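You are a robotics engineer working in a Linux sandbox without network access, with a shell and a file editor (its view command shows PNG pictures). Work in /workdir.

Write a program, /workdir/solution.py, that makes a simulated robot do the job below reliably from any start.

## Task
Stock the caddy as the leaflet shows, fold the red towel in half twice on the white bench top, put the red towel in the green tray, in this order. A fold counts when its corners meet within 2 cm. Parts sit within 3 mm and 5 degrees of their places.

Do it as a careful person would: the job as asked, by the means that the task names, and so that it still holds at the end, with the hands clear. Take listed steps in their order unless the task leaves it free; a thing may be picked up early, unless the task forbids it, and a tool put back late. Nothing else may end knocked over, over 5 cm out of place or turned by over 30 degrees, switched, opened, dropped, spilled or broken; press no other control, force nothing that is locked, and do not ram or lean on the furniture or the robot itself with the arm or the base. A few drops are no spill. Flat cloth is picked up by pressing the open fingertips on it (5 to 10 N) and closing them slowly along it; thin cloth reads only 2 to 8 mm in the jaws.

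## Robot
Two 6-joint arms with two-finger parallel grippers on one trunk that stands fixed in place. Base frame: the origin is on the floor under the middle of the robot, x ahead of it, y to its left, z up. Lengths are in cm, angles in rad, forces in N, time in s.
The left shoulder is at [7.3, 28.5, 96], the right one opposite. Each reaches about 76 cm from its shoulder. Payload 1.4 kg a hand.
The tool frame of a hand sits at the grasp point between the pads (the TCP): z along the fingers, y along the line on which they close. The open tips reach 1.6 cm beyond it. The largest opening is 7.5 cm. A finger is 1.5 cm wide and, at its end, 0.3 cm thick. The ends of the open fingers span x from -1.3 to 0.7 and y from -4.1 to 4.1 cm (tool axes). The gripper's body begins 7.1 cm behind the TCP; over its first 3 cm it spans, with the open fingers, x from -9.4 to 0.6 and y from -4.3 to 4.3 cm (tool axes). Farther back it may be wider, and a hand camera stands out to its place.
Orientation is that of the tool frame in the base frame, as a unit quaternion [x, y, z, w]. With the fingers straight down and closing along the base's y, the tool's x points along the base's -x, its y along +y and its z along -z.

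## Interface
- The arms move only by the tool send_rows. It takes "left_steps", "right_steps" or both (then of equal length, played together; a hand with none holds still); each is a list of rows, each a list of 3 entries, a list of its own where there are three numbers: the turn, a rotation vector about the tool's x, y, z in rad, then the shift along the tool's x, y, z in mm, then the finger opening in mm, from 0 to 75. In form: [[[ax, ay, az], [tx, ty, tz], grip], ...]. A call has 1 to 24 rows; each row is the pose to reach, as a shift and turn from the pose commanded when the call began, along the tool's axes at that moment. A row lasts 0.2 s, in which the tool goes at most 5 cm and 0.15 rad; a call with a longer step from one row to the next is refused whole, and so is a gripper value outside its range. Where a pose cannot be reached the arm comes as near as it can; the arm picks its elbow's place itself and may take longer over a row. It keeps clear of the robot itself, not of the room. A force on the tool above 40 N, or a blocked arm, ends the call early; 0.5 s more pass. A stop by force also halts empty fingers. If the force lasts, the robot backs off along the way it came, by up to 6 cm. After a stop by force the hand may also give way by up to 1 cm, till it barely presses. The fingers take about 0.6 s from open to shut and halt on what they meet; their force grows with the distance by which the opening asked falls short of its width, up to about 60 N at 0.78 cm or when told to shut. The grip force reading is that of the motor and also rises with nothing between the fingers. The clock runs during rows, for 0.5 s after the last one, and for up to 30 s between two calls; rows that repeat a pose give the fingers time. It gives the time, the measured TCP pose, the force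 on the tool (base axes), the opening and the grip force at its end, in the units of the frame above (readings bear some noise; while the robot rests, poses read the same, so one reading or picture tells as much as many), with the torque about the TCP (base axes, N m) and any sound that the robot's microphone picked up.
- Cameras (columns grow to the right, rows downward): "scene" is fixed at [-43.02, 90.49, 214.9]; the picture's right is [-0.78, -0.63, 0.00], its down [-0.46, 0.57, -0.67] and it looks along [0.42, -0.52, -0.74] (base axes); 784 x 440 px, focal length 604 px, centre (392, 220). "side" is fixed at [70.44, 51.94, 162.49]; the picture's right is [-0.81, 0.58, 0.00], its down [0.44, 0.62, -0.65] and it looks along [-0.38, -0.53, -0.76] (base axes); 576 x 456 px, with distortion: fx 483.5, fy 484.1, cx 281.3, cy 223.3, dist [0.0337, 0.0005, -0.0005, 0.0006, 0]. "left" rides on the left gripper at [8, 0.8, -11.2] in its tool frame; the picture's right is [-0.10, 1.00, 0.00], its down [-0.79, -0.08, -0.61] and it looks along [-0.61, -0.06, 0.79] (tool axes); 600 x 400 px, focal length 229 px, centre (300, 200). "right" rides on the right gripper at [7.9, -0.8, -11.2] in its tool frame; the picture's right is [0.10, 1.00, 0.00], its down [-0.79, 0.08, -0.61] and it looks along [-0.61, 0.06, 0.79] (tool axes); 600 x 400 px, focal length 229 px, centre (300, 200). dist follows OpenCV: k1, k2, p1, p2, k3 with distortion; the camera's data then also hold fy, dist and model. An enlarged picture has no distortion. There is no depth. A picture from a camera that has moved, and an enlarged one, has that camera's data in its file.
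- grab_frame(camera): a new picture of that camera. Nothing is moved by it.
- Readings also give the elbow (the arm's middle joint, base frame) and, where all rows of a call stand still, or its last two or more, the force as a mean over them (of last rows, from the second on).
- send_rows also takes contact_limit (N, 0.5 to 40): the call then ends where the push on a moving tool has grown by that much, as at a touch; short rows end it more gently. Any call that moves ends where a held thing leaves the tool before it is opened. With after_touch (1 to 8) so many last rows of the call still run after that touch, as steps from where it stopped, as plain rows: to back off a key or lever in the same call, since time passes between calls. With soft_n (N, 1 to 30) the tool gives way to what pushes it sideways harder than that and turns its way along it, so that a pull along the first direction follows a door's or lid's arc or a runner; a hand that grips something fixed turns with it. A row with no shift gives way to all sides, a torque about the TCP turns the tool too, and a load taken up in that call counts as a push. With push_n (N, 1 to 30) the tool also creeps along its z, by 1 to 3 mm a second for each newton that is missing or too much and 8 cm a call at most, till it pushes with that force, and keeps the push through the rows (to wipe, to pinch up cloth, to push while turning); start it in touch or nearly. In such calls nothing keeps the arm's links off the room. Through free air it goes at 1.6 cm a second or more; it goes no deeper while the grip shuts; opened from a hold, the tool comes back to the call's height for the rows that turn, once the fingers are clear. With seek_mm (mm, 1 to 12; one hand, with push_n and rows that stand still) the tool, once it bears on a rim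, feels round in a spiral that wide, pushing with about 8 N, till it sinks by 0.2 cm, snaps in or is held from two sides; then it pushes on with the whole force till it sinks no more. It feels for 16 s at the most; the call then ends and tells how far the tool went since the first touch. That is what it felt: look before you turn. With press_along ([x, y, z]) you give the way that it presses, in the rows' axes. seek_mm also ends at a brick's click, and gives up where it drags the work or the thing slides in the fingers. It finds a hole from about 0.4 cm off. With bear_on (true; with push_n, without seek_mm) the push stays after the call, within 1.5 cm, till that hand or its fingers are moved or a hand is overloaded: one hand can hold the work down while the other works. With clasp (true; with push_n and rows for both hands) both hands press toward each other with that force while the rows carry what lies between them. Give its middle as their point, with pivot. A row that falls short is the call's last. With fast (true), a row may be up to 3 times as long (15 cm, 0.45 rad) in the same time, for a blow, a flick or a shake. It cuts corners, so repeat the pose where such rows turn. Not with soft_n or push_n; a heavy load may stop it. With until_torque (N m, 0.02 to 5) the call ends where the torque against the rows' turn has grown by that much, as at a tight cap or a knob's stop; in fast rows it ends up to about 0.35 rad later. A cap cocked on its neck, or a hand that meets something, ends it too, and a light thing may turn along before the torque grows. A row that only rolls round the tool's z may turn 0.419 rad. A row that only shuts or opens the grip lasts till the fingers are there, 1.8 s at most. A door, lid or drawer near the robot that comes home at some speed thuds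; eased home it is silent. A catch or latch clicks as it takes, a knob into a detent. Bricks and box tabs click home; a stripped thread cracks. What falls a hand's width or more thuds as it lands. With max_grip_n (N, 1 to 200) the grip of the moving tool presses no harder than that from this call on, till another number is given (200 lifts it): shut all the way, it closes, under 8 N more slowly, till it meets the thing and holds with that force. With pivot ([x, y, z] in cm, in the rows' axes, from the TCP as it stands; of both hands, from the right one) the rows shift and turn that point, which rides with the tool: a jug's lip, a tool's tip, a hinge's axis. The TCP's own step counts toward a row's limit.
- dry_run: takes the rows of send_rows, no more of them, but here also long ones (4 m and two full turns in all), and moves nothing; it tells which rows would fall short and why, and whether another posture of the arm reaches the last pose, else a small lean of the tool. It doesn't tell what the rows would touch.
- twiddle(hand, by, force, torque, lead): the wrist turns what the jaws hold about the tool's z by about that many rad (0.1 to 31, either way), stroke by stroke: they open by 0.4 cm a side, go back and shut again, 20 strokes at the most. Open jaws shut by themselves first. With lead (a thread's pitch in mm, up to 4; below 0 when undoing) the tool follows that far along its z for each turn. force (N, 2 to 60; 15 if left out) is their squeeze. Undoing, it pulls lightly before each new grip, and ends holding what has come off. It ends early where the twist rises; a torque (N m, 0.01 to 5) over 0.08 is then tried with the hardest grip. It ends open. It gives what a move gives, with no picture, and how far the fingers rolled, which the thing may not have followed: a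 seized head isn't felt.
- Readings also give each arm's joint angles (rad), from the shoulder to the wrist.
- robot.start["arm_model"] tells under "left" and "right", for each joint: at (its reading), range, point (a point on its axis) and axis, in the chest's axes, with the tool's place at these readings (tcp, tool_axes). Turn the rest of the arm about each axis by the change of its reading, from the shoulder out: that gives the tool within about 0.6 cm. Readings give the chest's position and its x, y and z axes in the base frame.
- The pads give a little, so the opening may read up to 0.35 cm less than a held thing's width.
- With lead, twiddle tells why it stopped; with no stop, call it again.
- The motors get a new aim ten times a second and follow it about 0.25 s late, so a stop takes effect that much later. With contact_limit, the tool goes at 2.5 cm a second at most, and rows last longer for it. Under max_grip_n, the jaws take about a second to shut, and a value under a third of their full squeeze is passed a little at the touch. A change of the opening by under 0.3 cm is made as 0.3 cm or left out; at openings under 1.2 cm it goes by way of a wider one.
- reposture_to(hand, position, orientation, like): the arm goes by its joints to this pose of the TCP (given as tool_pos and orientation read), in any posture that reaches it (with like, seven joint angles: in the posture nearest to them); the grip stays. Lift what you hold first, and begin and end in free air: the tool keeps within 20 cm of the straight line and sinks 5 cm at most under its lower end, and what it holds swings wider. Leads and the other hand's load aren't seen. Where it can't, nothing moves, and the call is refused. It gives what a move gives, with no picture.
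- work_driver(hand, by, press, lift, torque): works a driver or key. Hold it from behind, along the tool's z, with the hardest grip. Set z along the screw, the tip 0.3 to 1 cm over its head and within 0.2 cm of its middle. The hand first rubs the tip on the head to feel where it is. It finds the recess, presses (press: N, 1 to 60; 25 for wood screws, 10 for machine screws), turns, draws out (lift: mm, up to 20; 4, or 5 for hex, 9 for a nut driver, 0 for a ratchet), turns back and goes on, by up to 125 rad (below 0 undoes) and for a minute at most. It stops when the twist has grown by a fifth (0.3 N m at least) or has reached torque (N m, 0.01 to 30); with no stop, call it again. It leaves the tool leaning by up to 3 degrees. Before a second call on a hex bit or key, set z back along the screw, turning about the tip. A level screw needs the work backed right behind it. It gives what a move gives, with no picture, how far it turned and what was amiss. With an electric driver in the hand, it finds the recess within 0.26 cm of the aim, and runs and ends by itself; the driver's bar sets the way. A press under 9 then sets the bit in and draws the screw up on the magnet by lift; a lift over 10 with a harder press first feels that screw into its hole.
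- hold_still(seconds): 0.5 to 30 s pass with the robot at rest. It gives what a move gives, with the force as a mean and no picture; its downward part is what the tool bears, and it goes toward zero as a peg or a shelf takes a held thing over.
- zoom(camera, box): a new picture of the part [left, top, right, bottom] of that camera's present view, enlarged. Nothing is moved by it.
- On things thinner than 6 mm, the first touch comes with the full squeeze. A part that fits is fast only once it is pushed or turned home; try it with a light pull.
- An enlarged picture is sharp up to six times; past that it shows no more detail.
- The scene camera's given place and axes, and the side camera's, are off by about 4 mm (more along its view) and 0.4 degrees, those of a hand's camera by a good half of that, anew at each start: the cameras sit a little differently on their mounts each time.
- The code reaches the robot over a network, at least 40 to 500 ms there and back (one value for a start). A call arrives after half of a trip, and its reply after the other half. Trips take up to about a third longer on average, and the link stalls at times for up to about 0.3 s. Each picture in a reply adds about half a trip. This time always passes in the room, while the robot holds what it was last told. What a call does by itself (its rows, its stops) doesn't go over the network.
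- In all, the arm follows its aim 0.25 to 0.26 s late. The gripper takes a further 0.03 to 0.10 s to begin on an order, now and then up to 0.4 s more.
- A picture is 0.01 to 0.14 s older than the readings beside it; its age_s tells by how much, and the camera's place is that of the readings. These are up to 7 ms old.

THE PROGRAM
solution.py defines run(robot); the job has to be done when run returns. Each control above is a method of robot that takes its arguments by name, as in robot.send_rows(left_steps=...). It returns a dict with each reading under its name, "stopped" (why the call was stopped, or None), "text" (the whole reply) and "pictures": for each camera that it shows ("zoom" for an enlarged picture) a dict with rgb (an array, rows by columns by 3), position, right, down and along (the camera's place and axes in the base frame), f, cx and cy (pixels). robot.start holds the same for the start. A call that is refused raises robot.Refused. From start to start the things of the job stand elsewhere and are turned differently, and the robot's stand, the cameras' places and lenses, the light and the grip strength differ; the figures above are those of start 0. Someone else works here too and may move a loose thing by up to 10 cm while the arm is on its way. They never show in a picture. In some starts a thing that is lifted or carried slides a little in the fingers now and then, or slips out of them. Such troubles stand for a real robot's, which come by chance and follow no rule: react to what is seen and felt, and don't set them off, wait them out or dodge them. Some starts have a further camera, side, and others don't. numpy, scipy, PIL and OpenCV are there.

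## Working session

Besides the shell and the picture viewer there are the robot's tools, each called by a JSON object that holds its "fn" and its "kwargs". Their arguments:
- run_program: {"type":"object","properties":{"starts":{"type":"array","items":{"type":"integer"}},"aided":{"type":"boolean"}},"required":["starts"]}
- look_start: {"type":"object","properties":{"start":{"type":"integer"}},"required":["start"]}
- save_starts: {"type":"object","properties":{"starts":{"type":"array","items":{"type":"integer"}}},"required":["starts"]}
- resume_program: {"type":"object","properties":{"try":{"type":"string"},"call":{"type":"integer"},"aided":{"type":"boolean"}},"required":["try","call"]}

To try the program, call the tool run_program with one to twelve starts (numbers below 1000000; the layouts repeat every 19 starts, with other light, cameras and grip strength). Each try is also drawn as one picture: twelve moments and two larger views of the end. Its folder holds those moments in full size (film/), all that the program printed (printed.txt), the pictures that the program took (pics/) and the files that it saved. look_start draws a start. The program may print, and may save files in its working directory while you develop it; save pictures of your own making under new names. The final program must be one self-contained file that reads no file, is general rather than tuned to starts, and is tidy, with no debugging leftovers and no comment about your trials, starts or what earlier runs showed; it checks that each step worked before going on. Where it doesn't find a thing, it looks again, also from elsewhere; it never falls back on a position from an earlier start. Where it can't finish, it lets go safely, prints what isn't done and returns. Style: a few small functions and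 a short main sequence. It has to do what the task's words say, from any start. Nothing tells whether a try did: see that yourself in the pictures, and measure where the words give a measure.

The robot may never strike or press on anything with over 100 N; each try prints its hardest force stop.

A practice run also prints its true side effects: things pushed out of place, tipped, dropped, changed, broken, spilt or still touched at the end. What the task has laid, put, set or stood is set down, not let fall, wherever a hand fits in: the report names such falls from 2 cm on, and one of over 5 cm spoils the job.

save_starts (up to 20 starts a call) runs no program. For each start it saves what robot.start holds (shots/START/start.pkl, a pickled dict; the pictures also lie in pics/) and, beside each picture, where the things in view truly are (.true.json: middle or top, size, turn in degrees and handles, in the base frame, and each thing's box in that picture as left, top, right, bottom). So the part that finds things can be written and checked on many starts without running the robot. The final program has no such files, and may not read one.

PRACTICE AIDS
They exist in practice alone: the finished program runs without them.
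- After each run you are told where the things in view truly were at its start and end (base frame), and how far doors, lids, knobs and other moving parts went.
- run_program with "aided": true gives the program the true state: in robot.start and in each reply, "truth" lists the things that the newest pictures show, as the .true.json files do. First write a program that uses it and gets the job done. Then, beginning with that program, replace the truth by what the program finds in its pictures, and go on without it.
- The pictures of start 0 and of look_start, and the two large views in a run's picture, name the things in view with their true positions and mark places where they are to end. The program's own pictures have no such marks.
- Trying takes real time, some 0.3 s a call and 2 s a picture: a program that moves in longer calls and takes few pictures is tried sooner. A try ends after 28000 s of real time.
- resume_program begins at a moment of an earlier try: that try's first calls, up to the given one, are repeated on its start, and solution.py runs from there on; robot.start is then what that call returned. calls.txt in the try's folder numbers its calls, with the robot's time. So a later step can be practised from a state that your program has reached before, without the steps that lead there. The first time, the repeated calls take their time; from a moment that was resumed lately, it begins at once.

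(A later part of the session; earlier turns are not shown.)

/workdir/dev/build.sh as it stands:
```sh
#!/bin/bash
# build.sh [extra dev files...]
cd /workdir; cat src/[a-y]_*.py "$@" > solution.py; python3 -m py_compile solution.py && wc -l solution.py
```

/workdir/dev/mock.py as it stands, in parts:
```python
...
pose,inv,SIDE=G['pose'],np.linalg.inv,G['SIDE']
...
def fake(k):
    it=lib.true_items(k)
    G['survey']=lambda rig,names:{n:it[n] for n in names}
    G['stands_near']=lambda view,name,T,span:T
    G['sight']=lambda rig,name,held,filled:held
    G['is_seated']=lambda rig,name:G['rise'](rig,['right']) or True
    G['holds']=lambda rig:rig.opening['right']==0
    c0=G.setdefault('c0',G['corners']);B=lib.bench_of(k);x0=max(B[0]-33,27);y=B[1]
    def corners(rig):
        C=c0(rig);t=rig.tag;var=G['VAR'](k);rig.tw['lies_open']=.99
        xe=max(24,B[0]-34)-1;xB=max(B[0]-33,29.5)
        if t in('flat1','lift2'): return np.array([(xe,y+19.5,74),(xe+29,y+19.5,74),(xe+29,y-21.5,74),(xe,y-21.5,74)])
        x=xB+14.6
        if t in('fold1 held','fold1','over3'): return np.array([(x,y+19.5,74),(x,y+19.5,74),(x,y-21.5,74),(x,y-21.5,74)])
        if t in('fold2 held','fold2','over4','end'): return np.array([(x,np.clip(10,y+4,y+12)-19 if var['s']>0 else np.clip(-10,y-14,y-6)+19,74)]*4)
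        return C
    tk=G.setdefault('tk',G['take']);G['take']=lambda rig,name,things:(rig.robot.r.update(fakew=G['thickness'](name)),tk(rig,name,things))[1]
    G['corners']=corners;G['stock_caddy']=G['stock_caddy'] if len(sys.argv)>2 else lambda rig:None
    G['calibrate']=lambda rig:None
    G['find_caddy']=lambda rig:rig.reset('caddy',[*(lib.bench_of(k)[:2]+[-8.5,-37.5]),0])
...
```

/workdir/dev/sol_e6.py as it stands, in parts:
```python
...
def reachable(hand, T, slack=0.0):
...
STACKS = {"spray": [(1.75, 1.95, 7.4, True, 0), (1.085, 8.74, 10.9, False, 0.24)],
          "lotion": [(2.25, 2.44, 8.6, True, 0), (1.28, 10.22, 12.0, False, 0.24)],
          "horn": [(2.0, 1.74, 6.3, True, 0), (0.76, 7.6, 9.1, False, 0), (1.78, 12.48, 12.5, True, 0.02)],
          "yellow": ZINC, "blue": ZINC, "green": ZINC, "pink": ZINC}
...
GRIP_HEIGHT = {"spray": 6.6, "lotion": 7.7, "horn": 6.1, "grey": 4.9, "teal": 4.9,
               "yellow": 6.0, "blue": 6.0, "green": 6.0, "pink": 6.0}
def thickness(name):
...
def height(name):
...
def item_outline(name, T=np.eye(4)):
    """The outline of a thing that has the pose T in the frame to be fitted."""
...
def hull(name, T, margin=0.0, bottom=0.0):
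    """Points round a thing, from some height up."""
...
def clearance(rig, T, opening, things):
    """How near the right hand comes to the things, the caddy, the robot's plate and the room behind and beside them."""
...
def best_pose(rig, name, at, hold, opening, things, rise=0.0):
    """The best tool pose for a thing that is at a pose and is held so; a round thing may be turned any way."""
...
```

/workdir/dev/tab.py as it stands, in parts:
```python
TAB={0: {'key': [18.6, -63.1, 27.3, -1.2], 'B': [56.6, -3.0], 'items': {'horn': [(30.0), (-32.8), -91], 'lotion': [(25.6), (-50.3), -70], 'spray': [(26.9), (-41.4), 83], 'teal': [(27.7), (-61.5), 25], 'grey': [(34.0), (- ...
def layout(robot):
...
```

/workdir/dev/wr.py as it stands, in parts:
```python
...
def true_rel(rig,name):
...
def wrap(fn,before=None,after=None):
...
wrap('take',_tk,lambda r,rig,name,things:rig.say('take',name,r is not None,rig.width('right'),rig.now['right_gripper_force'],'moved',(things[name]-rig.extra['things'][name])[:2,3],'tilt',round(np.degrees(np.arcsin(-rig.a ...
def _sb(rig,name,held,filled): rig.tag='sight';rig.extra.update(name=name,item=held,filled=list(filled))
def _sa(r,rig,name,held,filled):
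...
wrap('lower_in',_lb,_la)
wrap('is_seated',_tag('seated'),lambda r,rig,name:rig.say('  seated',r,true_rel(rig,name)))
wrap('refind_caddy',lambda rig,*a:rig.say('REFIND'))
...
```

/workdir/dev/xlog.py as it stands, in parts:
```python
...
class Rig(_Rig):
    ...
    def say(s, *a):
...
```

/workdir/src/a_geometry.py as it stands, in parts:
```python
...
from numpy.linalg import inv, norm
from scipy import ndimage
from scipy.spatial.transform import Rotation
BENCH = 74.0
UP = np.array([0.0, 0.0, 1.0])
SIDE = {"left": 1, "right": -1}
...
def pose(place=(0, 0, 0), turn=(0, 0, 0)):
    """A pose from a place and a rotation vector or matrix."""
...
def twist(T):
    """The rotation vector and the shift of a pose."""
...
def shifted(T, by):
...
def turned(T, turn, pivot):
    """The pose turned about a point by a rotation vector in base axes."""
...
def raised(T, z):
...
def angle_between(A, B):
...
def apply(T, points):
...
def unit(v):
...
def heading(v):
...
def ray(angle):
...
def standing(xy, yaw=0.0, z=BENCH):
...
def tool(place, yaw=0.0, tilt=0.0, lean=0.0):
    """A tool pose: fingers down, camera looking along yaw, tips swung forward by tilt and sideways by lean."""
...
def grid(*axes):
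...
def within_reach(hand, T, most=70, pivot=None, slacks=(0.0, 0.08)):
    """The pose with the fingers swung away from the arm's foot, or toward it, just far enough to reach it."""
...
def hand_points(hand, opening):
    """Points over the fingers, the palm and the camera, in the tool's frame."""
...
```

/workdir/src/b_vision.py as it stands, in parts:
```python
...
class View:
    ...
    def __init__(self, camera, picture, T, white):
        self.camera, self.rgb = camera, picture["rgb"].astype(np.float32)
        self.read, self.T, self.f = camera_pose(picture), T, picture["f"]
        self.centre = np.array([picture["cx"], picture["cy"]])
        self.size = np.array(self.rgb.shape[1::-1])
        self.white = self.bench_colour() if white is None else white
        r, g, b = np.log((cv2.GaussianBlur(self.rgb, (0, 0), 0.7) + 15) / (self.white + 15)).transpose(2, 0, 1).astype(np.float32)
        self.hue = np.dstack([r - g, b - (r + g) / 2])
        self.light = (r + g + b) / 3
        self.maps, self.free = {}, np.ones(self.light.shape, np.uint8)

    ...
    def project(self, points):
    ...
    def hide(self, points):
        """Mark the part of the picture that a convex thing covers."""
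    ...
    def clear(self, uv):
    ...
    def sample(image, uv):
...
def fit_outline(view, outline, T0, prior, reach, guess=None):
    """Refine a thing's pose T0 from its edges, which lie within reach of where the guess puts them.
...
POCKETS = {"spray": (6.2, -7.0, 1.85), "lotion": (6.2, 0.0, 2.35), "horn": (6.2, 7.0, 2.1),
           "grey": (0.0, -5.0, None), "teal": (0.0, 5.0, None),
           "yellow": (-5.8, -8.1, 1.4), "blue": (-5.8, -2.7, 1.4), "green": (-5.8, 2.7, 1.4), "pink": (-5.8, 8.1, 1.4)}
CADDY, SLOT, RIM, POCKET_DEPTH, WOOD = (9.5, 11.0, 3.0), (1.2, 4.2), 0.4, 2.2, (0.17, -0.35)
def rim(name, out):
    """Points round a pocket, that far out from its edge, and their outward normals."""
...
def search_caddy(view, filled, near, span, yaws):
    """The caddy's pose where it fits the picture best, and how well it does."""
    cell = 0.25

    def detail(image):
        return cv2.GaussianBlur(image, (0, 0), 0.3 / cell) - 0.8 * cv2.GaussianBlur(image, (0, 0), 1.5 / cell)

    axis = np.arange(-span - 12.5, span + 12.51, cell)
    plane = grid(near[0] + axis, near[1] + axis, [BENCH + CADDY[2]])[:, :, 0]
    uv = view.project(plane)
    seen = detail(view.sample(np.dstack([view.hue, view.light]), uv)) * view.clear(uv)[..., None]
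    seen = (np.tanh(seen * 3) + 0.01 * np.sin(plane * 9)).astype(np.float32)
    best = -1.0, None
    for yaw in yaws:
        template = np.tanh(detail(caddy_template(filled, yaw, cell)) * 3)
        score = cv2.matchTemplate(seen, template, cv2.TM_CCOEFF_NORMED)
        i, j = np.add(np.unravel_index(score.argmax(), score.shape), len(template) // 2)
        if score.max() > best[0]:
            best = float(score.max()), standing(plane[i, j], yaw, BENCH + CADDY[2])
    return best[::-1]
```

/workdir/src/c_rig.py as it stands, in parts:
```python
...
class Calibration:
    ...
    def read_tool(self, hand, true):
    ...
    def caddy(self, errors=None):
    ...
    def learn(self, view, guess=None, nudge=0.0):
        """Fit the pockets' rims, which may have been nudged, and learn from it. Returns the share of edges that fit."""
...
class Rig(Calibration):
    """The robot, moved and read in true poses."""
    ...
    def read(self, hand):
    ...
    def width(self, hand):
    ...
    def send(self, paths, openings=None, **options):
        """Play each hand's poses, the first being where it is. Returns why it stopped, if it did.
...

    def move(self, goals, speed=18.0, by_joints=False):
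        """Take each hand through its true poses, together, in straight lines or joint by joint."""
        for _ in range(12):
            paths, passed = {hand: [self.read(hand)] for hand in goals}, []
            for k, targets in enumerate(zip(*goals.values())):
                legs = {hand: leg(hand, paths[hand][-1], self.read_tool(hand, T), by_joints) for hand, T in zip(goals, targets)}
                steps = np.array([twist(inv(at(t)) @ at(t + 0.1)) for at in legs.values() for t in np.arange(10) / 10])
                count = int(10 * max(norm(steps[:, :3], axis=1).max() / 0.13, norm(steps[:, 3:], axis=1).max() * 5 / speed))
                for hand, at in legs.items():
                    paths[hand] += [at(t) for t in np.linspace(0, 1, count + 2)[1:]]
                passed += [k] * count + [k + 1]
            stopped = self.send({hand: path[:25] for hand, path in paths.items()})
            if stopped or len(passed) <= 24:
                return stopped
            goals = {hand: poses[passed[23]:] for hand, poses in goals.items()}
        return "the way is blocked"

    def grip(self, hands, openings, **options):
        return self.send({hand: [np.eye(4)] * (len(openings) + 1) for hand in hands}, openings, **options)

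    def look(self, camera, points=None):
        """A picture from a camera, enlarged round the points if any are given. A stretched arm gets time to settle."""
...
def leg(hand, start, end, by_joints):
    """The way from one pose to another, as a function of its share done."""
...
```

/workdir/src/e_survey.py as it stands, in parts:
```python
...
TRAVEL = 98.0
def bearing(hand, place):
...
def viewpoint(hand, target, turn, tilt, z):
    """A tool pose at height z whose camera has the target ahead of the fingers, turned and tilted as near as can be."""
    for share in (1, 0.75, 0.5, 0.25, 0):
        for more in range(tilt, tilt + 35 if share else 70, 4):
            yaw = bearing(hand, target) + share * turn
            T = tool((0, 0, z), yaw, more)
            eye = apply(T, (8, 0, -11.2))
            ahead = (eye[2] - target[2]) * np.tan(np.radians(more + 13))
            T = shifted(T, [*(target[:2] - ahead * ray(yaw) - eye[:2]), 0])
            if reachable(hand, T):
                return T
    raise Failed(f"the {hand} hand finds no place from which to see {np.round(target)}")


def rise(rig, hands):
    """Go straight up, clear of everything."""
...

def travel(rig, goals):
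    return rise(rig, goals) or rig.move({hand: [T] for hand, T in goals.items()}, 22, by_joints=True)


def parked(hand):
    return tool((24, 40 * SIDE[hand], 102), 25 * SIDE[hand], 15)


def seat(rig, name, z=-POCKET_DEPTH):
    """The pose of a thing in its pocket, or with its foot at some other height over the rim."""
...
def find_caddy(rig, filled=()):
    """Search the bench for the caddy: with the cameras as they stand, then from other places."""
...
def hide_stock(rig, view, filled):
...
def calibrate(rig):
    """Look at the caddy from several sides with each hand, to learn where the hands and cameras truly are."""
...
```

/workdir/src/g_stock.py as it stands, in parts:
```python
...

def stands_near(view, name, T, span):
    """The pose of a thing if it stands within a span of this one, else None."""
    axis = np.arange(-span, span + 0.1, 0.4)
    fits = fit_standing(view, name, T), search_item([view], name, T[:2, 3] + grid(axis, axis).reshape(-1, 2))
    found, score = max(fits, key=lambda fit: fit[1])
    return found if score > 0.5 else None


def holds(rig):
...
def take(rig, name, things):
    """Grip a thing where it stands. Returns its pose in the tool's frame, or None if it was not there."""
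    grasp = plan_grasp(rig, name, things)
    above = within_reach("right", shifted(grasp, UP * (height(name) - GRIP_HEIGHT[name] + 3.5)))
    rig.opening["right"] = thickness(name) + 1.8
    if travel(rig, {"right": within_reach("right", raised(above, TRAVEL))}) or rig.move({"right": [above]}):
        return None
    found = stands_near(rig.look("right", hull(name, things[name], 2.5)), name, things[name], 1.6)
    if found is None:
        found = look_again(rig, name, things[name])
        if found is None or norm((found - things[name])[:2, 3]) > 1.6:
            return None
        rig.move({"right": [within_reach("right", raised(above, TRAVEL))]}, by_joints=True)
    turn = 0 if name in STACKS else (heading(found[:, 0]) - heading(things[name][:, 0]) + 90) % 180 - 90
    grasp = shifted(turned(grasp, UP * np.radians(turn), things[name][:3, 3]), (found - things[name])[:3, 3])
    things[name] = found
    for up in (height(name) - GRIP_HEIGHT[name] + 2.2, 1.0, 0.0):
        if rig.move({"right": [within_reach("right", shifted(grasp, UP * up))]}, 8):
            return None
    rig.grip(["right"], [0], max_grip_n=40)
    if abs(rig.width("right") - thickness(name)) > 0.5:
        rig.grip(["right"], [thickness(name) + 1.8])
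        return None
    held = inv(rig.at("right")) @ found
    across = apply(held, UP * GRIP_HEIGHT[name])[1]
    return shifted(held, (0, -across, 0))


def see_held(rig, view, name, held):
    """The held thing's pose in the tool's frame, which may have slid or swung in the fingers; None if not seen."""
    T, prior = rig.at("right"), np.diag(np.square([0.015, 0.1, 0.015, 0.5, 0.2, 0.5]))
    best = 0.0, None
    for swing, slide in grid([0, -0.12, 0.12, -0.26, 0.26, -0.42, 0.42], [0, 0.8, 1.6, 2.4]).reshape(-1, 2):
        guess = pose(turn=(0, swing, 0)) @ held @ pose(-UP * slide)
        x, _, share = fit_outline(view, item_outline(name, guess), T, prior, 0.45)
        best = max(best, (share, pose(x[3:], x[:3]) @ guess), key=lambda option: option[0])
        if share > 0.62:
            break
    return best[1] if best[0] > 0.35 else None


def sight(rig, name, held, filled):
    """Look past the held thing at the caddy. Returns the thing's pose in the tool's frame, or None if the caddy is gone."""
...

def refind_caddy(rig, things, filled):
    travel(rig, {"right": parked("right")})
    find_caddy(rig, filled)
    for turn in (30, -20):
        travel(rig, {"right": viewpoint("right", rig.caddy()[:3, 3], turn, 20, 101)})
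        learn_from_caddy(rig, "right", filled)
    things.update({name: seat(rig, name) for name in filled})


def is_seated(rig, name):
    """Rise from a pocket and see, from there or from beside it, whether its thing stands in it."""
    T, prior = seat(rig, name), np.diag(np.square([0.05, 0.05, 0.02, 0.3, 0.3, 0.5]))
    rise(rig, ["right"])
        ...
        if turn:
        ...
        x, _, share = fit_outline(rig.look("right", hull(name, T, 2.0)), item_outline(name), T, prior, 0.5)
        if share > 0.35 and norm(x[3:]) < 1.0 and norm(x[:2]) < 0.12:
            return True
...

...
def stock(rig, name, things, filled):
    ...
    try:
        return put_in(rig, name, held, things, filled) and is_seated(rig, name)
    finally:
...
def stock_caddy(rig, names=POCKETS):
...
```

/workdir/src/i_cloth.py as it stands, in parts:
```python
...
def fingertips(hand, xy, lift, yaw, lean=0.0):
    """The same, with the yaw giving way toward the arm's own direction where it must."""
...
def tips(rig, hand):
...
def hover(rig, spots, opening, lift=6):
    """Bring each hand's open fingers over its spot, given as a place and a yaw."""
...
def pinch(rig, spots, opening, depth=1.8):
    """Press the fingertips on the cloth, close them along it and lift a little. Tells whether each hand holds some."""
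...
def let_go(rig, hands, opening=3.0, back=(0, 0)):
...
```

```bash
cd /workdir && python3 - <<'E'
import re
p='src/c_rig.py';s=open(p).read()
a=s.index('    def move(self');b=s.index('    def grip(self')
s=s[:a]+'''    def route(self, goals, speed, by_joints):
        """Each hand's poses row by row, and for each row how many of the goals are behind it."""
        paths, passed = {hand: [self.read(hand)] for hand in goals}, [0]
        for k, targets in enumerate(zip(*goals.values())):
            legs = {hand: leg(hand, paths[hand][-1], self.read_tool(hand, T), by_joints) for hand, T in zip(goals, targets)}
            steps = np.array([twist(inv(at(t)) @ at(t + 0.1)) for at in legs.values() for t in np.arange(10) / 10])
            count = int(10 * max(norm(steps[:, :3], axis=1).max() / 0.13, norm(steps[:, 3:], axis=1).max() * 5 / speed))
            for hand, at in legs.items():
                paths[hand] += [at(t) for t in np.linspace(0, 1, count + 2)[1:]]
            passed += [k] * count + [k + 1]
        return {hand: path[:25] for hand, path in paths.items()}, passed[:25]

    def move(self, goals, speed=18.0, by_joints=False):
        """Take the hands through their true poses together, in straight lines or joint by joint. Returns what stopped them."""
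        for _ in range(20):
            paths, passed = self.route(goals, speed, by_joints)
            stopped = self.send(paths)
            misses = np.max([[norm(twist(inv(self.read(hand)) @ T) * [12, 12, 12, 1, 1, 1]) for T in path]
                             for hand, path in paths.items()], 0)
            if stopped and "left the tool" not in stopped:
                return stopped
            if not stopped and misses[-1] > 4:
                break
            goals = {hand: poses[passed[misses.argmin() if stopped else -1]:] for hand, poses in goals.items()}
            if not any(goals.values()):
                return None
        return "the way is blocked"

'''+s[b:]
open(p,'w').write(s)

p='src/e_survey.py';s=open(p).read()
s=s.replace('''def travel(rig, goals):
    return rise(rig, goals) or rig.move({hand: [T] for hand, T in goals.items()}, 22, by_joints=True)
''','''def travel(rig, goals):
    """Go over everything to these poses; hands that are in each other's way draw back and go one by one."""
    stopped = rise(rig, goals) or rig.move({hand: [T] for hand, T in goals.items()}, 22, by_joints=True)
    if stopped and len(goals) > 1:
        for hand in goals:
            travel(rig, {hand: parked(hand)})
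        return any([travel(rig, {hand: T}) for hand, T in goals.items()])
    return stopped
''')
open(p,'w').write(s)

p='src/g_stock.py';s=open(p).read()
s=s.replace('''    held = inv(rig.at("right")) @ found
    across = apply(held, UP * GRIP_HEIGHT[name])[1]
    return shifted(held, (0, -across, 0))
''','''    return Held(rig, name, found)
''').replace('''"""Grip a thing where it stands. Returns its pose in the tool's frame, or None if it was not there."""''','''"""Grip a thing where it stands. Returns it as held, or None if it was not there."""''')
a=s.index('def see_held(');b=s.index('def refind_caddy')
s=s[:a]+'''def sight(rig, held, filled):
    """Look past the held thing at the caddy and measure both. Tells whether the caddy is where it was."""
    near = apply(seat(rig, held.name, 0), grid([-6, 6], [-6, 6], [0]).reshape(-1, 3))
    for nudge in (0.1, 0.3):
        view = rig.look("right", np.r_[hull(held.name, held.at(), 0.5), near])
        free = view.free.copy()
        view.hide(hull(held.name, held.at(), 0.3))
        hide_stock(rig, view, filled)
        if rig.learn(view, nudge=nudge) > 0.5:
            view.free = free
            held.measure(view)
            return True
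    return False


def over_pocket(rig, held, aim, z):
    """The tool pose, turned about as the aim is, that has the held thing's foot at a height over its pocket's rim."""
    at = seat(rig, held.name, z)
    step = 1 if held.name in STACKS else 180
    options = [at @ pose(turn=UP * np.radians(turn)) @ inv(held.pose) for turn in range(0, 360, step)]
    T = max(options, key=lambda T: np.trace(T[:3, :3].T @ aim[:3, :3]))
    return within_reach("right", T, pivot=at[:3, 3])


def foot(rig, held):
    return apply(inv(seat(rig, held.name, 0)) @ held.at(), (0, 0, 0))


def lower_in(rig, held, aim):
    """Lower the held thing by steps, feeling round for the pocket if it stays on the rim. Tells whether it went in."""
    for z in (1.5, 0.9, 0.4, -0.3, -0.7, -0.9):
        if rig.move({"right": [over_pocket(rig, held, aim, z)]}, 5):
            return False
        if foot(rig, held)[2] < -0.7:
            break
    else:
        T, radii = rig.read("right"), np.r_[np.linspace(0.15, 0.45, 14), 0.2, 0]
        circle = [turned(T, UP * 0.04 * r * np.sin(2.3 * k), T[:3, 3]) for k, r in enumerate(radii)]
        rig.send({"right": [T] + [shifted(C, [*(r * ray(60 * k)), -0.3]) for k, (C, r) in enumerate(zip(circle, radii))]})
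    left = foot(rig, held)[2] + POCKET_DEPTH
    if left > POCKET_DEPTH - 0.5:
        return False
    rig.send({"right": [rig.read("right"), shifted(rig.read("right"), -UP * (left + 0.1))]})
    return foot(rig, held)[2] < 0.9 - POCKET_DEPTH


def approach(rig, held, aim, filled):
    """Bring the held thing close over its pocket. Tells whether the caddy is where it was."""
    if norm(foot(rig, held)[:2]) > 2:
        pocket = seat(rig, held.name, 0)[:3, 3]
        turn = np.clip(heading(-aim[:, 0]) - bearing("right", pocket), -35, 35)
        travel(rig, {"right": viewpoint("right", pocket - [3, 0, 0], turn, 18, TRAVEL + 2)})
        if not holds(rig) or not sight(rig, held, filled):
            return False
        travel(rig, {"right": within_reach("right", raised(over_pocket(rig, held, aim, 0), TRAVEL))})
    rig.move({"right": [over_pocket(rig, held, aim, 2.8)]}, 10)
    rig.move({"right": [over_pocket(rig, held, aim, 2.1)]}, 5)
    return holds(rig) and sight(rig, held, filled)


def put_in(rig, held, things, filled):
    """Carry the held thing to its pocket and set it in. Tells whether it went in."""
    name = held.name
    others = {other: T for other, T in things.items() if other != name}
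    for _ in range(5):
        _, aim = best_pose(rig, name, seat(rig, name), inv(held.pose), thickness(name) + 0.8, others, 5)
        if aim is None or not holds(rig):
            return False
        if not approach(rig, held, aim, filled):
            if holds(rig):
                refind_caddy(rig, things, filled)
        elif lower_in(rig, held, aim):
            rig.grip(["right"], [thickness(name) + 1.0] * 2)
            return True
        else:
            rig.move({"right": [within_reach("right", shifted(rig.at("right"), UP * 4))]}, 8)
    return False


'''+s[b:]
s=s.replace('put_in(rig, name, held, things, filled) and','put_in(rig, held, things, filled) and').replace('norm(x[3:]) < 1.0 and','norm(x[3:]) < 0.8 and')
s=s.replace('''def stands_near(''','''class Held:
    """A thing in the right hand. Its pose in the tool's frame is followed by its label, should it slide or swing."""

    def __init__(self, rig, name, at):
        self.rig, self.name = rig, name
        T = inv(rig.at("right")) @ at
        axis, grip = T[:3, 2 if name in STACKS else 0], apply(T, UP * GRIP_HEIGHT[name])
        squared = unit(axis * ([1, 0, 1] if name in STACKS else [0, 1, 0]))
        self.pose = self.first = shifted(turned(T, np.cross(axis, squared), grip), (0, -grip[1], 0))
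        if name in STACKS:
            self.before = rig.look("right", hull(name, self.at(), 1.0))
            radius, _, top, *_ = STACKS[name][0]
            facing = heading(apply(inv(self.at()), self.before.T[:3, 3]))
            z, angle = np.moveaxis(grid(np.arange(0.3, top, 0.1), facing + np.linspace(-55, 55, 24)), -1, 0)
            self.label = apply(self.first, np.dstack([radius * ray(angle), z]))

    def at(self):
        return self.rig.at("right") @ self.pose

    def pattern(self, view, slip, blur):
        uv = view.project(apply(view.T @ inv(self.rig.mounts["right"]) @ slip, self.label))
        patch = view.sample(np.dstack([view.hue, view.light]) if "both" not in view.maps else view.maps["both"], uv)
        fine = cv2.GaussianBlur(patch, (0, 0), blur) - cv2.GaussianBlur(patch, (0, 0), 3 * blur + 3)
        return unit((np.tanh(6 * fine) * view.clear(uv)[..., None]).ravel())

    def slip(self, view):
        """How the label has moved in the tool's frame since the thing was gripped."""
        down = -self.first[:3, 2]
        ways = np.array([down, np.cross([0, 1, 0], down), [0, 1, 0]])
        before = {blur: self.pattern(self.before, np.eye(4), blur) for blur in (2.0, 0.8)}

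        def moved(x):
            return pose(x[1:] @ ways, (0, x[0], 0))

        def cost(x, blur):
            return 0.02 * np.log1p(np.sum((x / [0.1, 0.6, 0.3, 0.1]) ** 2)) - before[blur] @ self.pattern(view, moved(x), blur)

        coarse = sorted(grid(np.arange(-0.45, 0.46, 0.05), np.arange(-0.6, 3, 0.2), [0], [0]).reshape(-1, 4), key=lambda x: cost(x, 2.0))
        simplex = np.r_[np.zeros((1, 4)), np.diag([0.03, 0.1, 0.1, 0.05])]
        best = min((optimize.minimize(cost, x, 0.8, "Nelder-Mead", options={"initial_simplex": x + simplex, "xatol": 0.004})
                    for x in [np.zeros(4)] + coarse[:5]), key=lambda result: result.fun)
        return moved(best.x * (best.fun < -0.4))

    def measure(self, view):
        guess = self.slip(view) @ self.first if self.name in STACKS else self.first
        prior = np.diag(np.square([0.01, 0.02, 0.01, 0.25, 0.2, 0.25]))
        x, _, share = fit_outline(view, item_outline(self.name, guess), self.rig.at("right"), prior, 0.4)
        self.pose = pose(x[3:], x[:3]) @ guess if share > 0.35 else guess


def stands_near(''',1)
s=s.replace('''view.sample(np.dstack([view.hue, view.light]) if "both" not in view.maps else view.maps["both"], uv)''','view.sample(view.tones, uv)')
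open(p,'w').write(s)

p='src/b_vision.py';s=open(p).read()
s=s.replace('''        self.hue = np.dstack([r - g, b - (r + g) / 2])
        self.light = (r + g + b) / 3
''','''        self.hue, self.light = np.dstack([r - g, b - (r + g) / 2]), (r + g + b) / 3
        self.tones = np.dstack([self.hue, self.light])
''').replace('view.sample(np.dstack([view.hue, view.light]), uv)','view.sample(view.tones, uv)')
open(p,'w').write(s)
p='src/a_geometry.py';s=open(p).read()
s=s.replace('from scipy import ndimage','from scipy import ndimage, optimize')
open(p,'w').write(s)

p='dev/wr.py';s=open(p).read()
a=s.index('def _sb(');b=s.index("wrap('is_seated'")
s=s[:a]+'''def _sb(rig,held,filled): rig.tag='sight';rig.extra.update(name=held.name,item=held.pose,first=held.first,filled=list(filled))
def _sa(r,rig,held,filled):
    if not r: return rig.say('  sight NO CADDY')
    name=held.name;I=inv(seat(rig,name,0))@held.at();t=true_rel(rig,name)
    rig.say('  sight',name,'foot',foot(rig,held),'dheld',(held.pose-held.first)[:3,3],round(angle_between(held.pose,held.first),1),'err',t and apply(I,UP*height(name)/2)-UP*height(name)/2-t[0],'tilt',round(np.degrees(np.arccos(min(I[2,2],1))),1),t and t[1])
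wrap('sight',_sb,_sa)
def _lb(rig,held,aim): rig.trace=lambda:foot(rig,held);rig.traced=[]
def _la(r,rig,held,aim): rig.trace=None;rig.say('  lower',r,held.name,len(rig.traced),' '.join(str(v) for v in rig.traced[-5:]),'true',true_rel(rig,held.name))
wrap('lower_in',_lb,_la)
'''+s[b:]
s+='''
_slip=Held.slip
def _sl(s,view):
    r=_slip(s,view);x=twist(r)
    if norm(x*[10,10,10,1,1,1])>.25: s.rig.say('  SLID',s.name,x)
    return r
Held.slip=_sl
_mv=Rig.move
def _m(s,*a,**k):
    r=_mv(s,*a,**k)
    if r and 'blocked' in r: s.say('BLOCKED',s.tag,traceback.extract_stack()[-2].name,traceback.extract_stack()[-3].name)
    return r
Rig.move=_m
'''
open(p,'w').write(s)
E
cat >> src/i_cloth.py <<'E'


def holding(hand, xy, lift, yaw, lean=0.0):
    """A tool pose for carrying cloth, with the fingertips over a place."""
    tip, T = np.array([*xy[:2], BENCH + lift]), tool((0, 0, 0), yaw, 4, lean)
    try:
        return within_reach(hand, shifted(T, tip - apply(T, (0, 0, 1.6))), pivot=tip)
    except Failed:
        return fingertips(hand, xy, lift, yaw, lean)


def side_by_side(spots, opening):
    """The two hands' spots, with the yaws turned toward each other no more than leaves room between the hands."""
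    common = heading(spots["left"][0] - spots["right"][0]) - 90
    for share in np.arange(1, -0.35, -0.1):
        new = {hand: (xy, common + share * ((yaw - common + 180) % 360 - 180)) for hand, (xy, yaw) in spots.items()}
        a, b = (apply(fingertips(hand, xy, 0, yaw), hand_points(hand, opening)) for hand, (xy, yaw) in new.items())
        if norm(a[:, None] - b, axis=2).min() > 3.5:
            break
    return new


def astride(hand, edge, inward, lean, opening, depth, lift):
    """The tool pose that leans toward an edge of cloth, with its lower fingertip that deep under the edge."""
    across = np.r_[inward * np.cos(np.radians(lean)), np.sin(np.radians(lean))]
    middle = np.r_[edge + inward * depth, lift] + across * (opening / 2 + 0.3)
    return fingertips(hand, middle[:2], middle[2], heading(inward) + 90 * SIDE[hand], -SIDE[hand] * lean)


def scoop(rig, hand, edge, inward, lean, opening=6.0):
    """Slide one finger under an edge and close the other on top of it, so that the layers keep their places."""
    def at(*where):
        return astride(hand, edge, inward, lean, *where)

    rig.opening[hand] = opening
    travel(rig, {hand: at(opening, -2, 19)})
    for depth, lift, speed in ((-2, 2, 12), (-1.5, -0.7, 5), (0.5, -0.1, 4)):
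        rig.move({hand: [at(opening, depth, lift)]}, speed)
    openings = [*np.arange(opening - 0.7, 1.3, -0.7)]
    ways = [(at(w, 0.5 + 0.3 * (opening - w), 0) - at(opening, 0.5, 0))[:3, 3] for w in [opening] + openings + openings[-1:]]
    rig.send({hand: [shifted(rig.read(hand), way) for way in ways]}, openings + [0], max_grip_n=200)
    rig.grip([hand], [0])


def unhand(rig, hand, outward):
    """Let go of an edge that has been laid down, leaving the finger on the cloth's side where it is."""
    T = rig.read(hand)
    across = T[:3, 1] * np.sign(T[:2, 1] @ outward)
    way = np.r_[across[:2], abs(across[2])] / 2
    rig.send({hand: [shifted(T, way * w) for w in (0, 0.3, 1.2, 2.2, 2.2)]}, [1.3, 2.2, 3.2, 3.2])
    rig.move({hand: [within_reach(hand, shifted(rig.at(hand), [*(outward * far), up])) for far, up in ((2, 1.2), (3.5, 5))]}, 6)
    rise(rig, [hand])
E
cat > dev/e7.py <<'E'
def corners(rig):
    t=[t for t in rig.now['truth'] if t['name']=='red towel']
    if t: rig.tw=t[0]
    return apply(rig.off,rig.tw['own_corners'])
def report(rig,tag,cams=()):
    C=corners(rig);rig.tag=tag;rig.extra=dict(off=rig.off)
    for c in cams:
        if c in rig.lenses: rig.look(c,None if c in SIDE else grid([C[:,0].min()-14,C[:,0].max()+14],[C[:,1].min()-20,C[:,1].max()+20],[74,max([80]+[tips(rig,h)[2] for h in SIDE if rig.width(h)<2.5])]).reshape(-1,3))
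    C=corners(rig);rig.say(tag,'w',rig.width('left'),rig.width('right'),' | '.join(' '.join('%.1f'%v for v in c) for c in C),rig.tw['lies_open'],rig.tw['top_z'],'tips',*[tips(rig,h).round(1) for h in SIDE if rig.width(h)<2.5])
    return C
def overview(rig,tag,m=None,hands=SIDE):
    C=corners(rig);m=np.array([(C[:,0].min()+C[:,0].max())/2,C[:,1].mean(),74]) if m is None else np.r_[m,74]
    for h in SIDE: rig.opening[h]=7.5
    P={h:viewpoint(h,m+[0,SIDE[h]*9*(len(hands)-1),0],0,8,108 if len(hands)>1 else 101) if h in hands else parked(h) for h in SIDE}
    travel(rig,P);return report(rig,tag,(*hands,'side'))
def lay_path(L,lam,drag=1.):
    return [(L+2+5*drag,L+3,0),(L+1+3*drag,L-1,0),(L-3,L-5,.3*lam),(L*.42,L*.36,.7*lam),(2.5,3.2,lam),(0,1.6,lam)]
def spread_of(C): return max(norm((a-b)[:2]) for a in C for b in C)
def x_spread(rig,B,var,C,first):
    yc=B[1]+1;x0=max(B[0]-33,27);Y={'left':-45,'right':45}
    def both(x,z,w,lean=0): return {h:fingertips(h,(x,yc+SIDE[h]*w/2),z,Y[h],SIDE[h]*lean) for h in SIDE}
    def run_(L,speed=11): return rig.move({h:[l[h] for l in L] for h in SIDE},speed)
    m=np.array(apply(rig.off,rig.tw['centre']));sp={}
    for h,k,ins in (('left',0,1.0 if first else 1.6),('right',3,1.6)):
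        d=unit((m-C[k])[:2]);sp[h]=(C[k][:2]+ins*d,np.clip(heading(d),-50,50))
    sp=side_by_side(sp,3.8);hover(rig,sp,3.8);report(rig,'over',SIDE if first else ())
    ok=pinch(rig,sp,3.8);report(rig,'pinched')
    if not ok: let_go(rig,SIDE);return overview(rig,'start')
    (a,ya),(b,yb)=sp.values();u=unit(a-b);w=max(27,norm(a-b)-2);c=np.array([max((a+b)[0]/2,x0+6),yc]);yaw=dict(left=ya,right=yb)
    run_([{h:fingertips(h,sp[h][0],8,yaw[h]) for h in SIDE},{h:fingertips(h,c+SIDE[h]*u*w/2,17,yaw[h]) for h in SIDE},both(x0+8,31,max(33,w))])
    for k in range(7):
        a=norm(tips(rig,'left')-tips(rig,'right'));run_([both(x0+8,31,a+1.4)],5);b=norm(tips(rig,'left')-tips(rig,'right'))
        if b-a<.7 or b>38.2: break
    w=b-.5;run_([both(x0+8,31,b-1.2)],5);report(rig,'hang1',('side',))
    xt=min(B[0]+2,66);xe=max(24,B[0]-34)
    run_([both(xt+2,30.5,w)]);run_([both(xt-4,26,w),both(xe+20,20,w),both(xe+10,9.5,w),both(xe+3.5,3,w),both(xe,1,w)]);report(rig,'laid1')
    let_go(rig,SIDE,3,(-1.5,0));return overview(rig,'flat1')
def is_flat(rig,C): return rig.tw['lies_open']>.94 and min(norm((C[0]-C[1])[:2]),norm((C[2]-C[3])[:2]))>27.5 and norm((C[1]-C[2])[:2])>40.5
def x_fold1(rig,B,var,C):
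    yc=B[1]+(2.5 if var['k']=='R' else -2);xB=max(B[0]-33,29.5)
    def both(x,z,w,lean=0): return {h:fingertips(h,(x,yc+SIDE[h]*w/2),z,-90*SIDE[h],SIDE[h]*lean) for h in SIDE}
    def run_(L,speed=11): return rig.move({h:[l[h] for l in L] for h in SIDE},speed)
    u=unit((C[1]-C[2])[:2]);v=np.array([u[1],-u[0]])
    E={'left':C[1,:2]-14.6*v,'right':C[2,:2]-14.6*v}
    G={h:(E[h]-SIDE[h]*u*1.8+var['sh']*v,heading(-SIDE[h]*u)) for h in SIDE};w=norm(E['left']-E['right'])-3.6
    hover(rig,G,4.5);pinch(rig,G,4.5);report(rig,'lift2')
    xm=(E['left'][0]+E['right'][0])/2;run_([both(xm,8,w),both(xm,17,w)],8);report(rig,'hang2')
    run_([both(xB+1+d,z,w,l) for d,z,l in lay_path(13,30)],9);report(rig,'fold1 held')
    let_go(rig,SIDE,4.5,(-4,0))
    C=overview(rig,'fold1',(xB+7,yc));rig.say('F1',var['sh'],(C[0]-C[1]).round(1),(C[3]-C[2]).round(1));return C
def x_fold2(rig,B,var,C):
    R_=var['k']=='R';h,o=('right','left') if R_ else ('left','right');off=var['off']
    L=C[:2].mean(0)[:2];R=C[2:].mean(0)[:2];u=unit(L-R);v=np.array([u[1],-u[0]]);D=B[1]+(-2 if R_ else 6)
    edge=(R if R_ else L)-off*v;inward=-SIDE[h]*u;x=edge[0]
    things={n:seat(rig,n) for n in POCKETS}
    for lam in (var['lam'],35,30,25,20):
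        if not R_ or clearance(rig,astride(h,edge,inward,lam,6,-2,0),6,things)>1.2: break
    travel(rig,{o:viewpoint(o,np.array([x+3,D+(3 if R_ else -3),74]),0,22,104) if R_ else parked(o)})
    scoop(rig,h,edge,inward,lam);rig.say('scoop',lam,edge);report(rig,'pinch3',(h,))
    p=tips(rig,h)[:2];l0=-SIDE[h]*lam
    if R_:
        rig.move({h:[holding(h,(x,y),z,0,l0*f) for y,z,f in ((p[1]+1,5,1),(p[1]+3,14,.6),(p[1]-1,23,.2),(D-23.5,26,0))]},8)
    else:
        rig.move({h:[holding(h,(x,y),z,0,l0*f) for y,z,f in ((p[1]-1,5,1),(p[1]-8,22,1),(D+4,44,1),(D+7,44,1))]},10);report(rig,'hang3',('side',))
        rig.move({h:[holding(h,(x,y),z,0,l0*f) for y,z,f in ((D+4,39,1),(D-6,32,.6),(D-23.5,26,0))]},9)
    C=report(rig,'drag3',('side',o) if R_ else ('side',))
    K=C[:2] if R_ else C[2:];G=K.mean(0)[:2]-[off,0]
    le=-var['le'];dl=var['dl']
    P=[(22,18,0),(15,15.5,.3),(9,11,.6),(4.8,6,.9),(dl+.5,2.8,1)]
    rig.move({h:[holding(h,G-[0,d],z,0,le*f) for d,z,f in P]},8);C=report(rig,'near3',('side',o,h) if R_ else ('side',h))
    K=C[:2] if R_ else C[2:];G=K.mean(0)[:2]-[off,0]
    rig.move({h:[holding(h,G-[0,dl],1.9,0,le)]},4);report(rig,'fold2 held')
    unhand(rig,h,np.array([0,1.]));report(rig,'unhand3')
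    C=overview(rig,'fold2',G-[0,10]);rig.say('F2 %.1f'%spread_of(C),var['k'],(C-C.mean(0)).round(1).tolist());return C
def x_transfer(rig,B,var,C):
    off,lam=var['t'];h='left';travel(rig,{'right':parked('right')})
    G=np.array([C[:,0].mean()-off,C[:,1].max()-.3]);scoop(rig,h,G,np.array([0,-1.]),lam,7)
    report(rig,'pinch4',(h,));p=tips(rig,h)[:2]
    rig.move({h:[holding(h,p-[0,d_],z,0,-lam*f) for d_,z,f in ((1,5,.8),(7,13,.4),(13,27,0))]},8)
    report(rig,'lift4',('side',))
    tr=B[:2]+[-17,36];a2=ray(180);E=tr+[-9.3,7.3-off]
    P=[holding(h,E-a2*d,z+.4,90,-l) for d,z,l in [(21.5,26,0),(21,20,0)]+lay_path(19,28,.2)[2:]]
    rig.move({h:[holding(h,(tips(rig,h)[:2]+tr+[10,0])/2,27,45)]+P[:1]},12);report(rig,'hang5')
    rig.move({h:P[1:]},8);report(rig,'tray held',('side',))
    rig.grip([h],[1.3,2.2,3.2]);rig.move({h:[within_reach(h,shifted(rig.at(h),[-1.5,0,4]))]},6);rise(rig,[h])
    C=overview(rig,'end',tr,['left']);rig.say('END %.1f'%spread_of(C),(C-C.mean(0)).round(1).tolist(),'K',C.mean(0)[:2]-tr)
def x_towel(rig,s,var):
    B=apply(rig.off,[*TAB[s]['B'],74]);C=overview(rig,'start')
    for k in range(3):
        C=x_spread(rig,B,var,C,k==0)
        if is_flat(rig,C): break
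    C=x_fold1(rig,B,var,C);C=x_fold2(rig,B,var,C);x_transfer(rig,B,var,C)
ST=[18,2,0,15,9,12,14,7,3,4,6,8]
def VAR(s):
    i=ST.index(s%19)
    return dict(k='RRL'[i%3],sh=[.4,.8][i%2],off=[7.3,5][i//2%2],lam=[50,38][i//6],le=30,dl=2.,t=[(6,35),(6,50)][i//3%2])
def run(robot):
    rig=Rig(robot);s=layout(robot)
    try:
        rig.tag='find';find_caddy(rig);rig.tag='cal';calibrate(rig)
        rig.off=rig.caddy()@inv(standing(np.add(TAB[s]['B'],[-8.5,-37.5]),0,77));rig.say('layout',s,VAR(s),rig.off[:2,3])
        try: stock_caddy(rig);rig.say('STOCKED')
        except Failed as e: rig.say('FAILED',e)
        travel(rig,{'right':parked('right')});x_towel(rig,s,VAR(s))
    except Exception: rig.say(traceback.format_exc())
E
python3 - <<'E'
p='/workdir/dev/mock.py';s=open(p).read()
s=s.replace("G['sight']=lambda rig,name,held,filled:held","G['sight']=lambda rig,held,filled:held.measure(rig.look('right')) or True")
a=s.index("        if t in('flat1'");b=s.index("        return C\n")
s=s[:a]+'''        if t in('flat1','lift2'): return np.array([(xe,y+21.8,74),(xe+29,y+21.8,74),(xe+29,y-19.8,74),(xe,y-19.8,74)])
        x=xB+14.6;yc=y+(2.5 if var['k']=='R' else -2)
        if t in('fold1 held','fold1','over3'): return np.array([(x,yc+20.8,74),(x,yc+20.8,74),(x,yc-20.8,74),(x,yc-20.8,74)])
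        if t in('drag3','near3','fold2 held','fold2','over4','end'): return np.array([(x,y+(-2 if var['k']=='R' else 6),74)]*4)
'''+s[b:]
open(p,'w').write(s)
E
dev/build.sh dev/xlog.py dev/tab.py dev/wr.py dev/e7.py; cd dev; python3 mock.py "[18,2,0,15,9,12,14,7,3,4,6,8]" 2>&1 | cut -c1-170 | head -70
```

```text
1403 solution.py
[0 0 p0] layout 18 {'k': 'R', 'sh': 0.4, 'off': 7.3, 'lam': 50, 'le': 30, 'dl': 2.0, 't': (6, 35)} [0. 0.]
[0 0 p0] STOCKED
[1 0 p0] Traceback (most recent call last):
  File "solution.py", line 1402, in run
    travel(rig,{'right':parked('right')});x_towel(rig,s,VAR(s))
                                          ~~~~~~~^^^^^^^^^^^^^^
  File "solution.py", line 1386, in x_towel
    B=apply(rig.off,[*TAB[s]['B'],74]);C=overview(rig,'start')
                                         ~~~~~~~~^^^^^^^^^^^^^
  File "solution.py", line 1312, in overview
    P={h:viewpoint(h,m+[0,SIDE[h]*9*(len(hands)-1),0],0,8,108 if len(hands)>1 else 101) if h in hands else parked(h) for h in SIDE}
         ~~~~~~~~~^^^^^^^^^^^^^^^^^^^^^^^^^^^^^^^^^^^^^^^^^^^^^^^^^^^^^^^^^^^^^^^^^^^^^
  File "solution.py", line 732, in viewpoint
    raise Failed(f"the {hand} hand finds no place from which to see {np.round(target)}")
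Failed: the left hand finds no place from which to see [35. 16. 74.]

[0 0 p0] layout 2 {'k': 'R', 'sh': 0.8, 'off': 7.3, 'lam': 50, 'le': 30, 'dl': 2.0, 't': (6, 35)} [0. 0.]
[0 0 p0] STOCKED
[80 1 p17] scoop 35 [45.9 -6.3]
[0 0 p0] layout 0 {'k': 'L', 'sh': 0.4, 'off': 5, 'lam': 50, 'le': 30, 'dl': 2.0, 't': (6, 35)} [0. 0.]
[0 0 p0] STOCKED
[82 1 p17] scoop 50 [39.1 15.8]
[0 0 p0] layout 15 {'k': 'R', 'sh': 0.8, 'off': 5, 'lam': 50, 'le': 30, 'dl': 2.0, 't': (6, 50)} [0. 0.]
[0 0 p0] STOCKED
[79 1 p17] scoop 35 [ 43.2 -21.3]
[0 0 p0] layout 9 {'k': 'R', 'sh': 0.4, 'off': 7.3, 'lam': 50, 'le': 30, 'dl': 2.0, 't': (6, 50)} [0. 0.]
[0 0 p0] STOCKED
[81 1 p17] scoop 35 [ 40.9 -11.3]
[0 0 p0] layout 12 {'k': 'L', 'sh': 0.8, 'off': 7.3, 'lam': 50, 'le': 30, 'dl': 2.0, 't': (6, 50)} [0. 0.]
[0 0 p0] STOCKED
[83 1 p17] scoop 50 [40.9 25.8]
[0 0 p0] layout 14 {'k': 'R', 'sh': 0.4, 'off': 5, 'lam': 38, 'le': 30, 'dl': 2.0, 't': (6, 35)} [0. 0.]
[0 0 p0] STOCKED
[81 1 p17] scoop 35 [ 43.2 -11.3]
[0 0 p0] layout 7 {'k': 'R', 'sh': 0.8, 'off': 5, 'lam': 38, 'le': 30, 'dl': 2.0, 't': (6, 35)} [0. 0.]
[0 0 p0] STOCKED
[70 1 p14] Traceback (most recent call last):
  File "solution.py", line 1402, in run
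    travel(rig,{'right':parked('right')});x_towel(rig,s,VAR(s))
                                          ~~~~~~~^^^^^^^^^^^^^^
  File "solution.py", line 1390, in x_towel
    C=x_fold1(rig,B,var,C);C=x_fold2(rig,B,var,C);x_transfer(rig,B,var,C)
  File "solution.py", line 1348, in x_fold1
  File "solution.py", line 1312, in overview
    P={h:viewpoint(h,m+[0,SIDE[h]*9*(len(hands)-1),0],0,8,108 if len(hands)>1 else 101) if h in hands else parked(h) for h in SIDE}
         ~~~~~~~~~^^^^^^^^^^^^^^^^^^^^^^^^^^^^^^^^^^^^^^^^^^^^^^^^^^^^^^^^^^^^^^^^^^^^^
  File "solution.py", line 732, in viewpoint
    raise Failed(f"the {hand} hand finds no place from which to see {np.round(target)}")
Failed: the left hand finds no place from which to see [36. 18. 74.]

[0 0 p0] layout 3 {'k': 'L', 'sh': 0.4, 'off': 7.3, 'lam': 38, 'le': 30, 'dl': 2.0, 't': (6, 35)} [0. 0.]
[0 0 p0] STOCKED
[83 1 p17] scoop 38 [36.8 20.8]
[0 0 p0] layout 4 {'k': 'R', 'sh': 0.8, 'off': 7.3, 'lam': 38, 'le': 30, 'dl': 2.0, 't': (6, 50)} [0. 0.]
[0 0 p0] STOCKED
[80 1 p17] scoop 38 [ 36.8 -16.3]
[96 1 p23] Traceback (most recent call last):
  File "solution.py", line 1402, in run
    travel(rig,{'right':parked('right')});x_towel(rig,s,VAR(s))
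                                          ~~~~~~~^^^^^^^^^^^^^^
  File "solution.py", line 1390, in x_towel
    C=x_fold1(rig,B,var,C);C=x_fold2(rig,B,var,C);x_transfer(rig,B,var,C)
                             ~~~~~~~^^^^^^^^^^^^^
  File "solution.py", line 1372, in x_fold2
  File "solution.py", line 1312, in overview
    P={h:viewpoint(h,m+[0,SIDE[h]*9*(len(hands)-1),0],0,8,108 if len(hands)>1 else 101) if h in hands else parked(h) for h in SIDE}
         ~~~~~~~~~^^^^^^^^^^^^^^^^^^^^^^^^^^^^^^^^^^^^^^^^^^^^^^^^^^^^^^^^^^^^^^^^^^^^^
  File "solution.py", line 732, in viewpoint
    raise Failed(f"the {hand} hand finds no place from which to see {np.round(target)}")
Failed: the right hand finds no place from which to see [ 37. -19.  74.]
```

```bash
cd /workdir && python3 - <<'E'
p='src/e_survey.py';s=open(p).read()
s=s.replace('''    for share in (1, 0.75, 0.5, 0.25, 0):
        for more in range(tilt, tilt + 35 if share else 70, 4):
            yaw = bearing(hand, target) + share * turn
''','''    for aside in [*np.linspace(turn, 0, 5), *SIDE[hand] * np.array([20, -20, 40, -40, 60, -60])]:
        for more in range(tilt, tilt + 35 if aside else 70, 4):
            yaw = bearing(hand, target) + aside
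''')
open(p,'w').write(s)
E
dev/build.sh dev/xlog.py dev/tab.py dev/wr.py dev/e7.py; cd dev; python3 mock.py "[18,2,0,15,9,12,14,7,3,4,6,8]" 2>&1 | grep -v "STOCKED\|layout" | cut -c1-170 | head -40; python3 mock.py "[4]" 1 | cut -c1-150 | tail -8
```

```text
1403 solution.py
[1 0 p0] Traceback (most recent call last):
  File "solution.py", line 1402, in run
    travel(rig,{'right':parked('right')});x_towel(rig,s,VAR(s))
                                          ~~~~~~~^^^^^^^^^^^^^^
  File "solution.py", line 1386, in x_towel
    B=apply(rig.off,[*TAB[s]['B'],74]);C=overview(rig,'start')
                                         ~~~~~~~~^^^^^^^^^^^^^
  File "solution.py", line 1312, in overview
    P={h:viewpoint(h,m+[0,SIDE[h]*9*(len(hands)-1),0],0,8,108 if len(hands)>1 else 101) if h in hands else parked(h) for h in SIDE}
         ~~~~~~~~~^^^^^^^^^^^^^^^^^^^^^^^^^^^^^^^^^^^^^^^^^^^^^^^^^^^^^^^^^^^^^^^^^^^^^
  File "solution.py", line 732, in viewpoint
    raise Failed(f"the {hand} hand finds no place from which to see {np.round(target)}")
Failed: the left hand finds no place from which to see [35. 16. 74.]

[80 1 p17] scoop 35 [45.9 -6.3]
[82 1 p17] scoop 50 [39.1 15.8]
[79 1 p17] scoop 35 [ 43.2 -21.3]
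[81 1 p17] scoop 35 [ 40.9 -11.3]
[83 1 p17] scoop 50 [40.9 25.8]
[81 1 p17] scoop 35 [ 43.2 -11.3]
[70 1 p14] Traceback (most recent call last):
  File "solution.py", line 1402, in run
    travel(rig,{'right':parked('right')});x_towel(rig,s,VAR(s))
                                          ~~~~~~~^^^^^^^^^^^^^^
  File "solution.py", line 1390, in x_towel
    C=x_fold1(rig,B,var,C);C=x_fold2(rig,B,var,C);x_transfer(rig,B,var,C)
  File "solution.py", line 1348, in x_fold1
  File "solution.py", line 1312, in overview
    P={h:viewpoint(h,m+[0,SIDE[h]*9*(len(hands)-1),0],0,8,108 if len(hands)>1 else 101) if h in hands else parked(h) for h in SIDE}
         ~~~~~~~~~^^^^^^^^^^^^^^^^^^^^^^^^^^^^^^^^^^^^^^^^^^^^^^^^^^^^^^^^^^^^^^^^^^^^^
  File "solution.py", line 732, in viewpoint
    raise Failed(f"the {hand} hand finds no place from which to see {np.round(target)}")
Failed: the left hand finds no place from which to see [36. 18. 74.]

[83 1 p17] scoop 38 [36.8 20.8]
[80 1 p17] scoop 38 [ 36.8 -16.3]
[96 1 p23] Traceback (most recent call last):
  File "solution.py", line 1402, in run
    travel(rig,{'right':parked('right')});x_towel(rig,s,VAR(s))
                                          ~~~~~~~^^^^^^^^^^^^^^
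         ~~~~~~~~~^^^^^^^^^^^^^^^^^^^^^^^^^^^^^^^^^^^^^^^^^^^^^^^^^^^^^^^^^^^^^^^^^^^^^
  File "solution.py", line 732, in viewpoint
    raise Failed(f"the {hand} hand finds no place from which to see {np.round(target)}")
Failed: the right hand finds no place from which to see [ 37. -19.  74.]

===== 4
  !!limit right [36.7 -0.3 77.8] [0.84 1.31 0.61 1.54 1.18 0.93]
  !!limit right [36.7 -0.3 77.8] [0.84 1.31 0.61 1.54 1.18 0.93]
```

```bash
cd /workdir/dev && cat > q8.py <<'E'
from lib import *
for z in (96,100,104,108,112):
    o=[]
    for r in (15,20,25,30,35,40,45,50,55):
        ok=[t for t in range(-30,80,2) if reachable('left',tool((6+r,30,z),0,t))]
        o.append('%d:%s'%(r,(ok[0],ok[-1]) if ok else '-'))
    print(z,*o)
E
python3 q8.py; python3 vw.py 011_start9,011_start0 "tag in('start','flat1','fold1') and cam!='side'" 4 300
```

```text
96 15:(-20, 56) 20:(-18, 62) 25:(-14, 64) 30:(-10, 68) 35:(-4, 74) 40:(2, 78) 45:(8, 78) 50:(20, 78) 55:(30, 78)
100 15:(-4, 62) 20:(-6, 72) 25:(-4, 74) 30:(-2, 76) 35:(2, 78) 40:(8, 78) 45:(14, 78) 50:(24, 78) 55:(34, 78)
104 15:(12, 68) 20:(8, 78) 25:(6, 78) 30:(8, 78) 35:(10, 78) 40:(14, 78) 45:(20, 78) 50:(30, 78) 55:(40, 78)
108 15:(24, 74) 20:(18, 78) 25:(16, 78) 30:(16, 78) 35:(18, 78) 40:(22, 78) 45:(28, 78) 50:(36, 78) 55:(46, 78)
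112 15:(34, 74) 20:(28, 78) 25:(26, 78) 30:(24, 78) 35:(26, 78) 40:(28, 78) 45:(34, 78) 50:(44, 78) 55:(52, 78)
12
```

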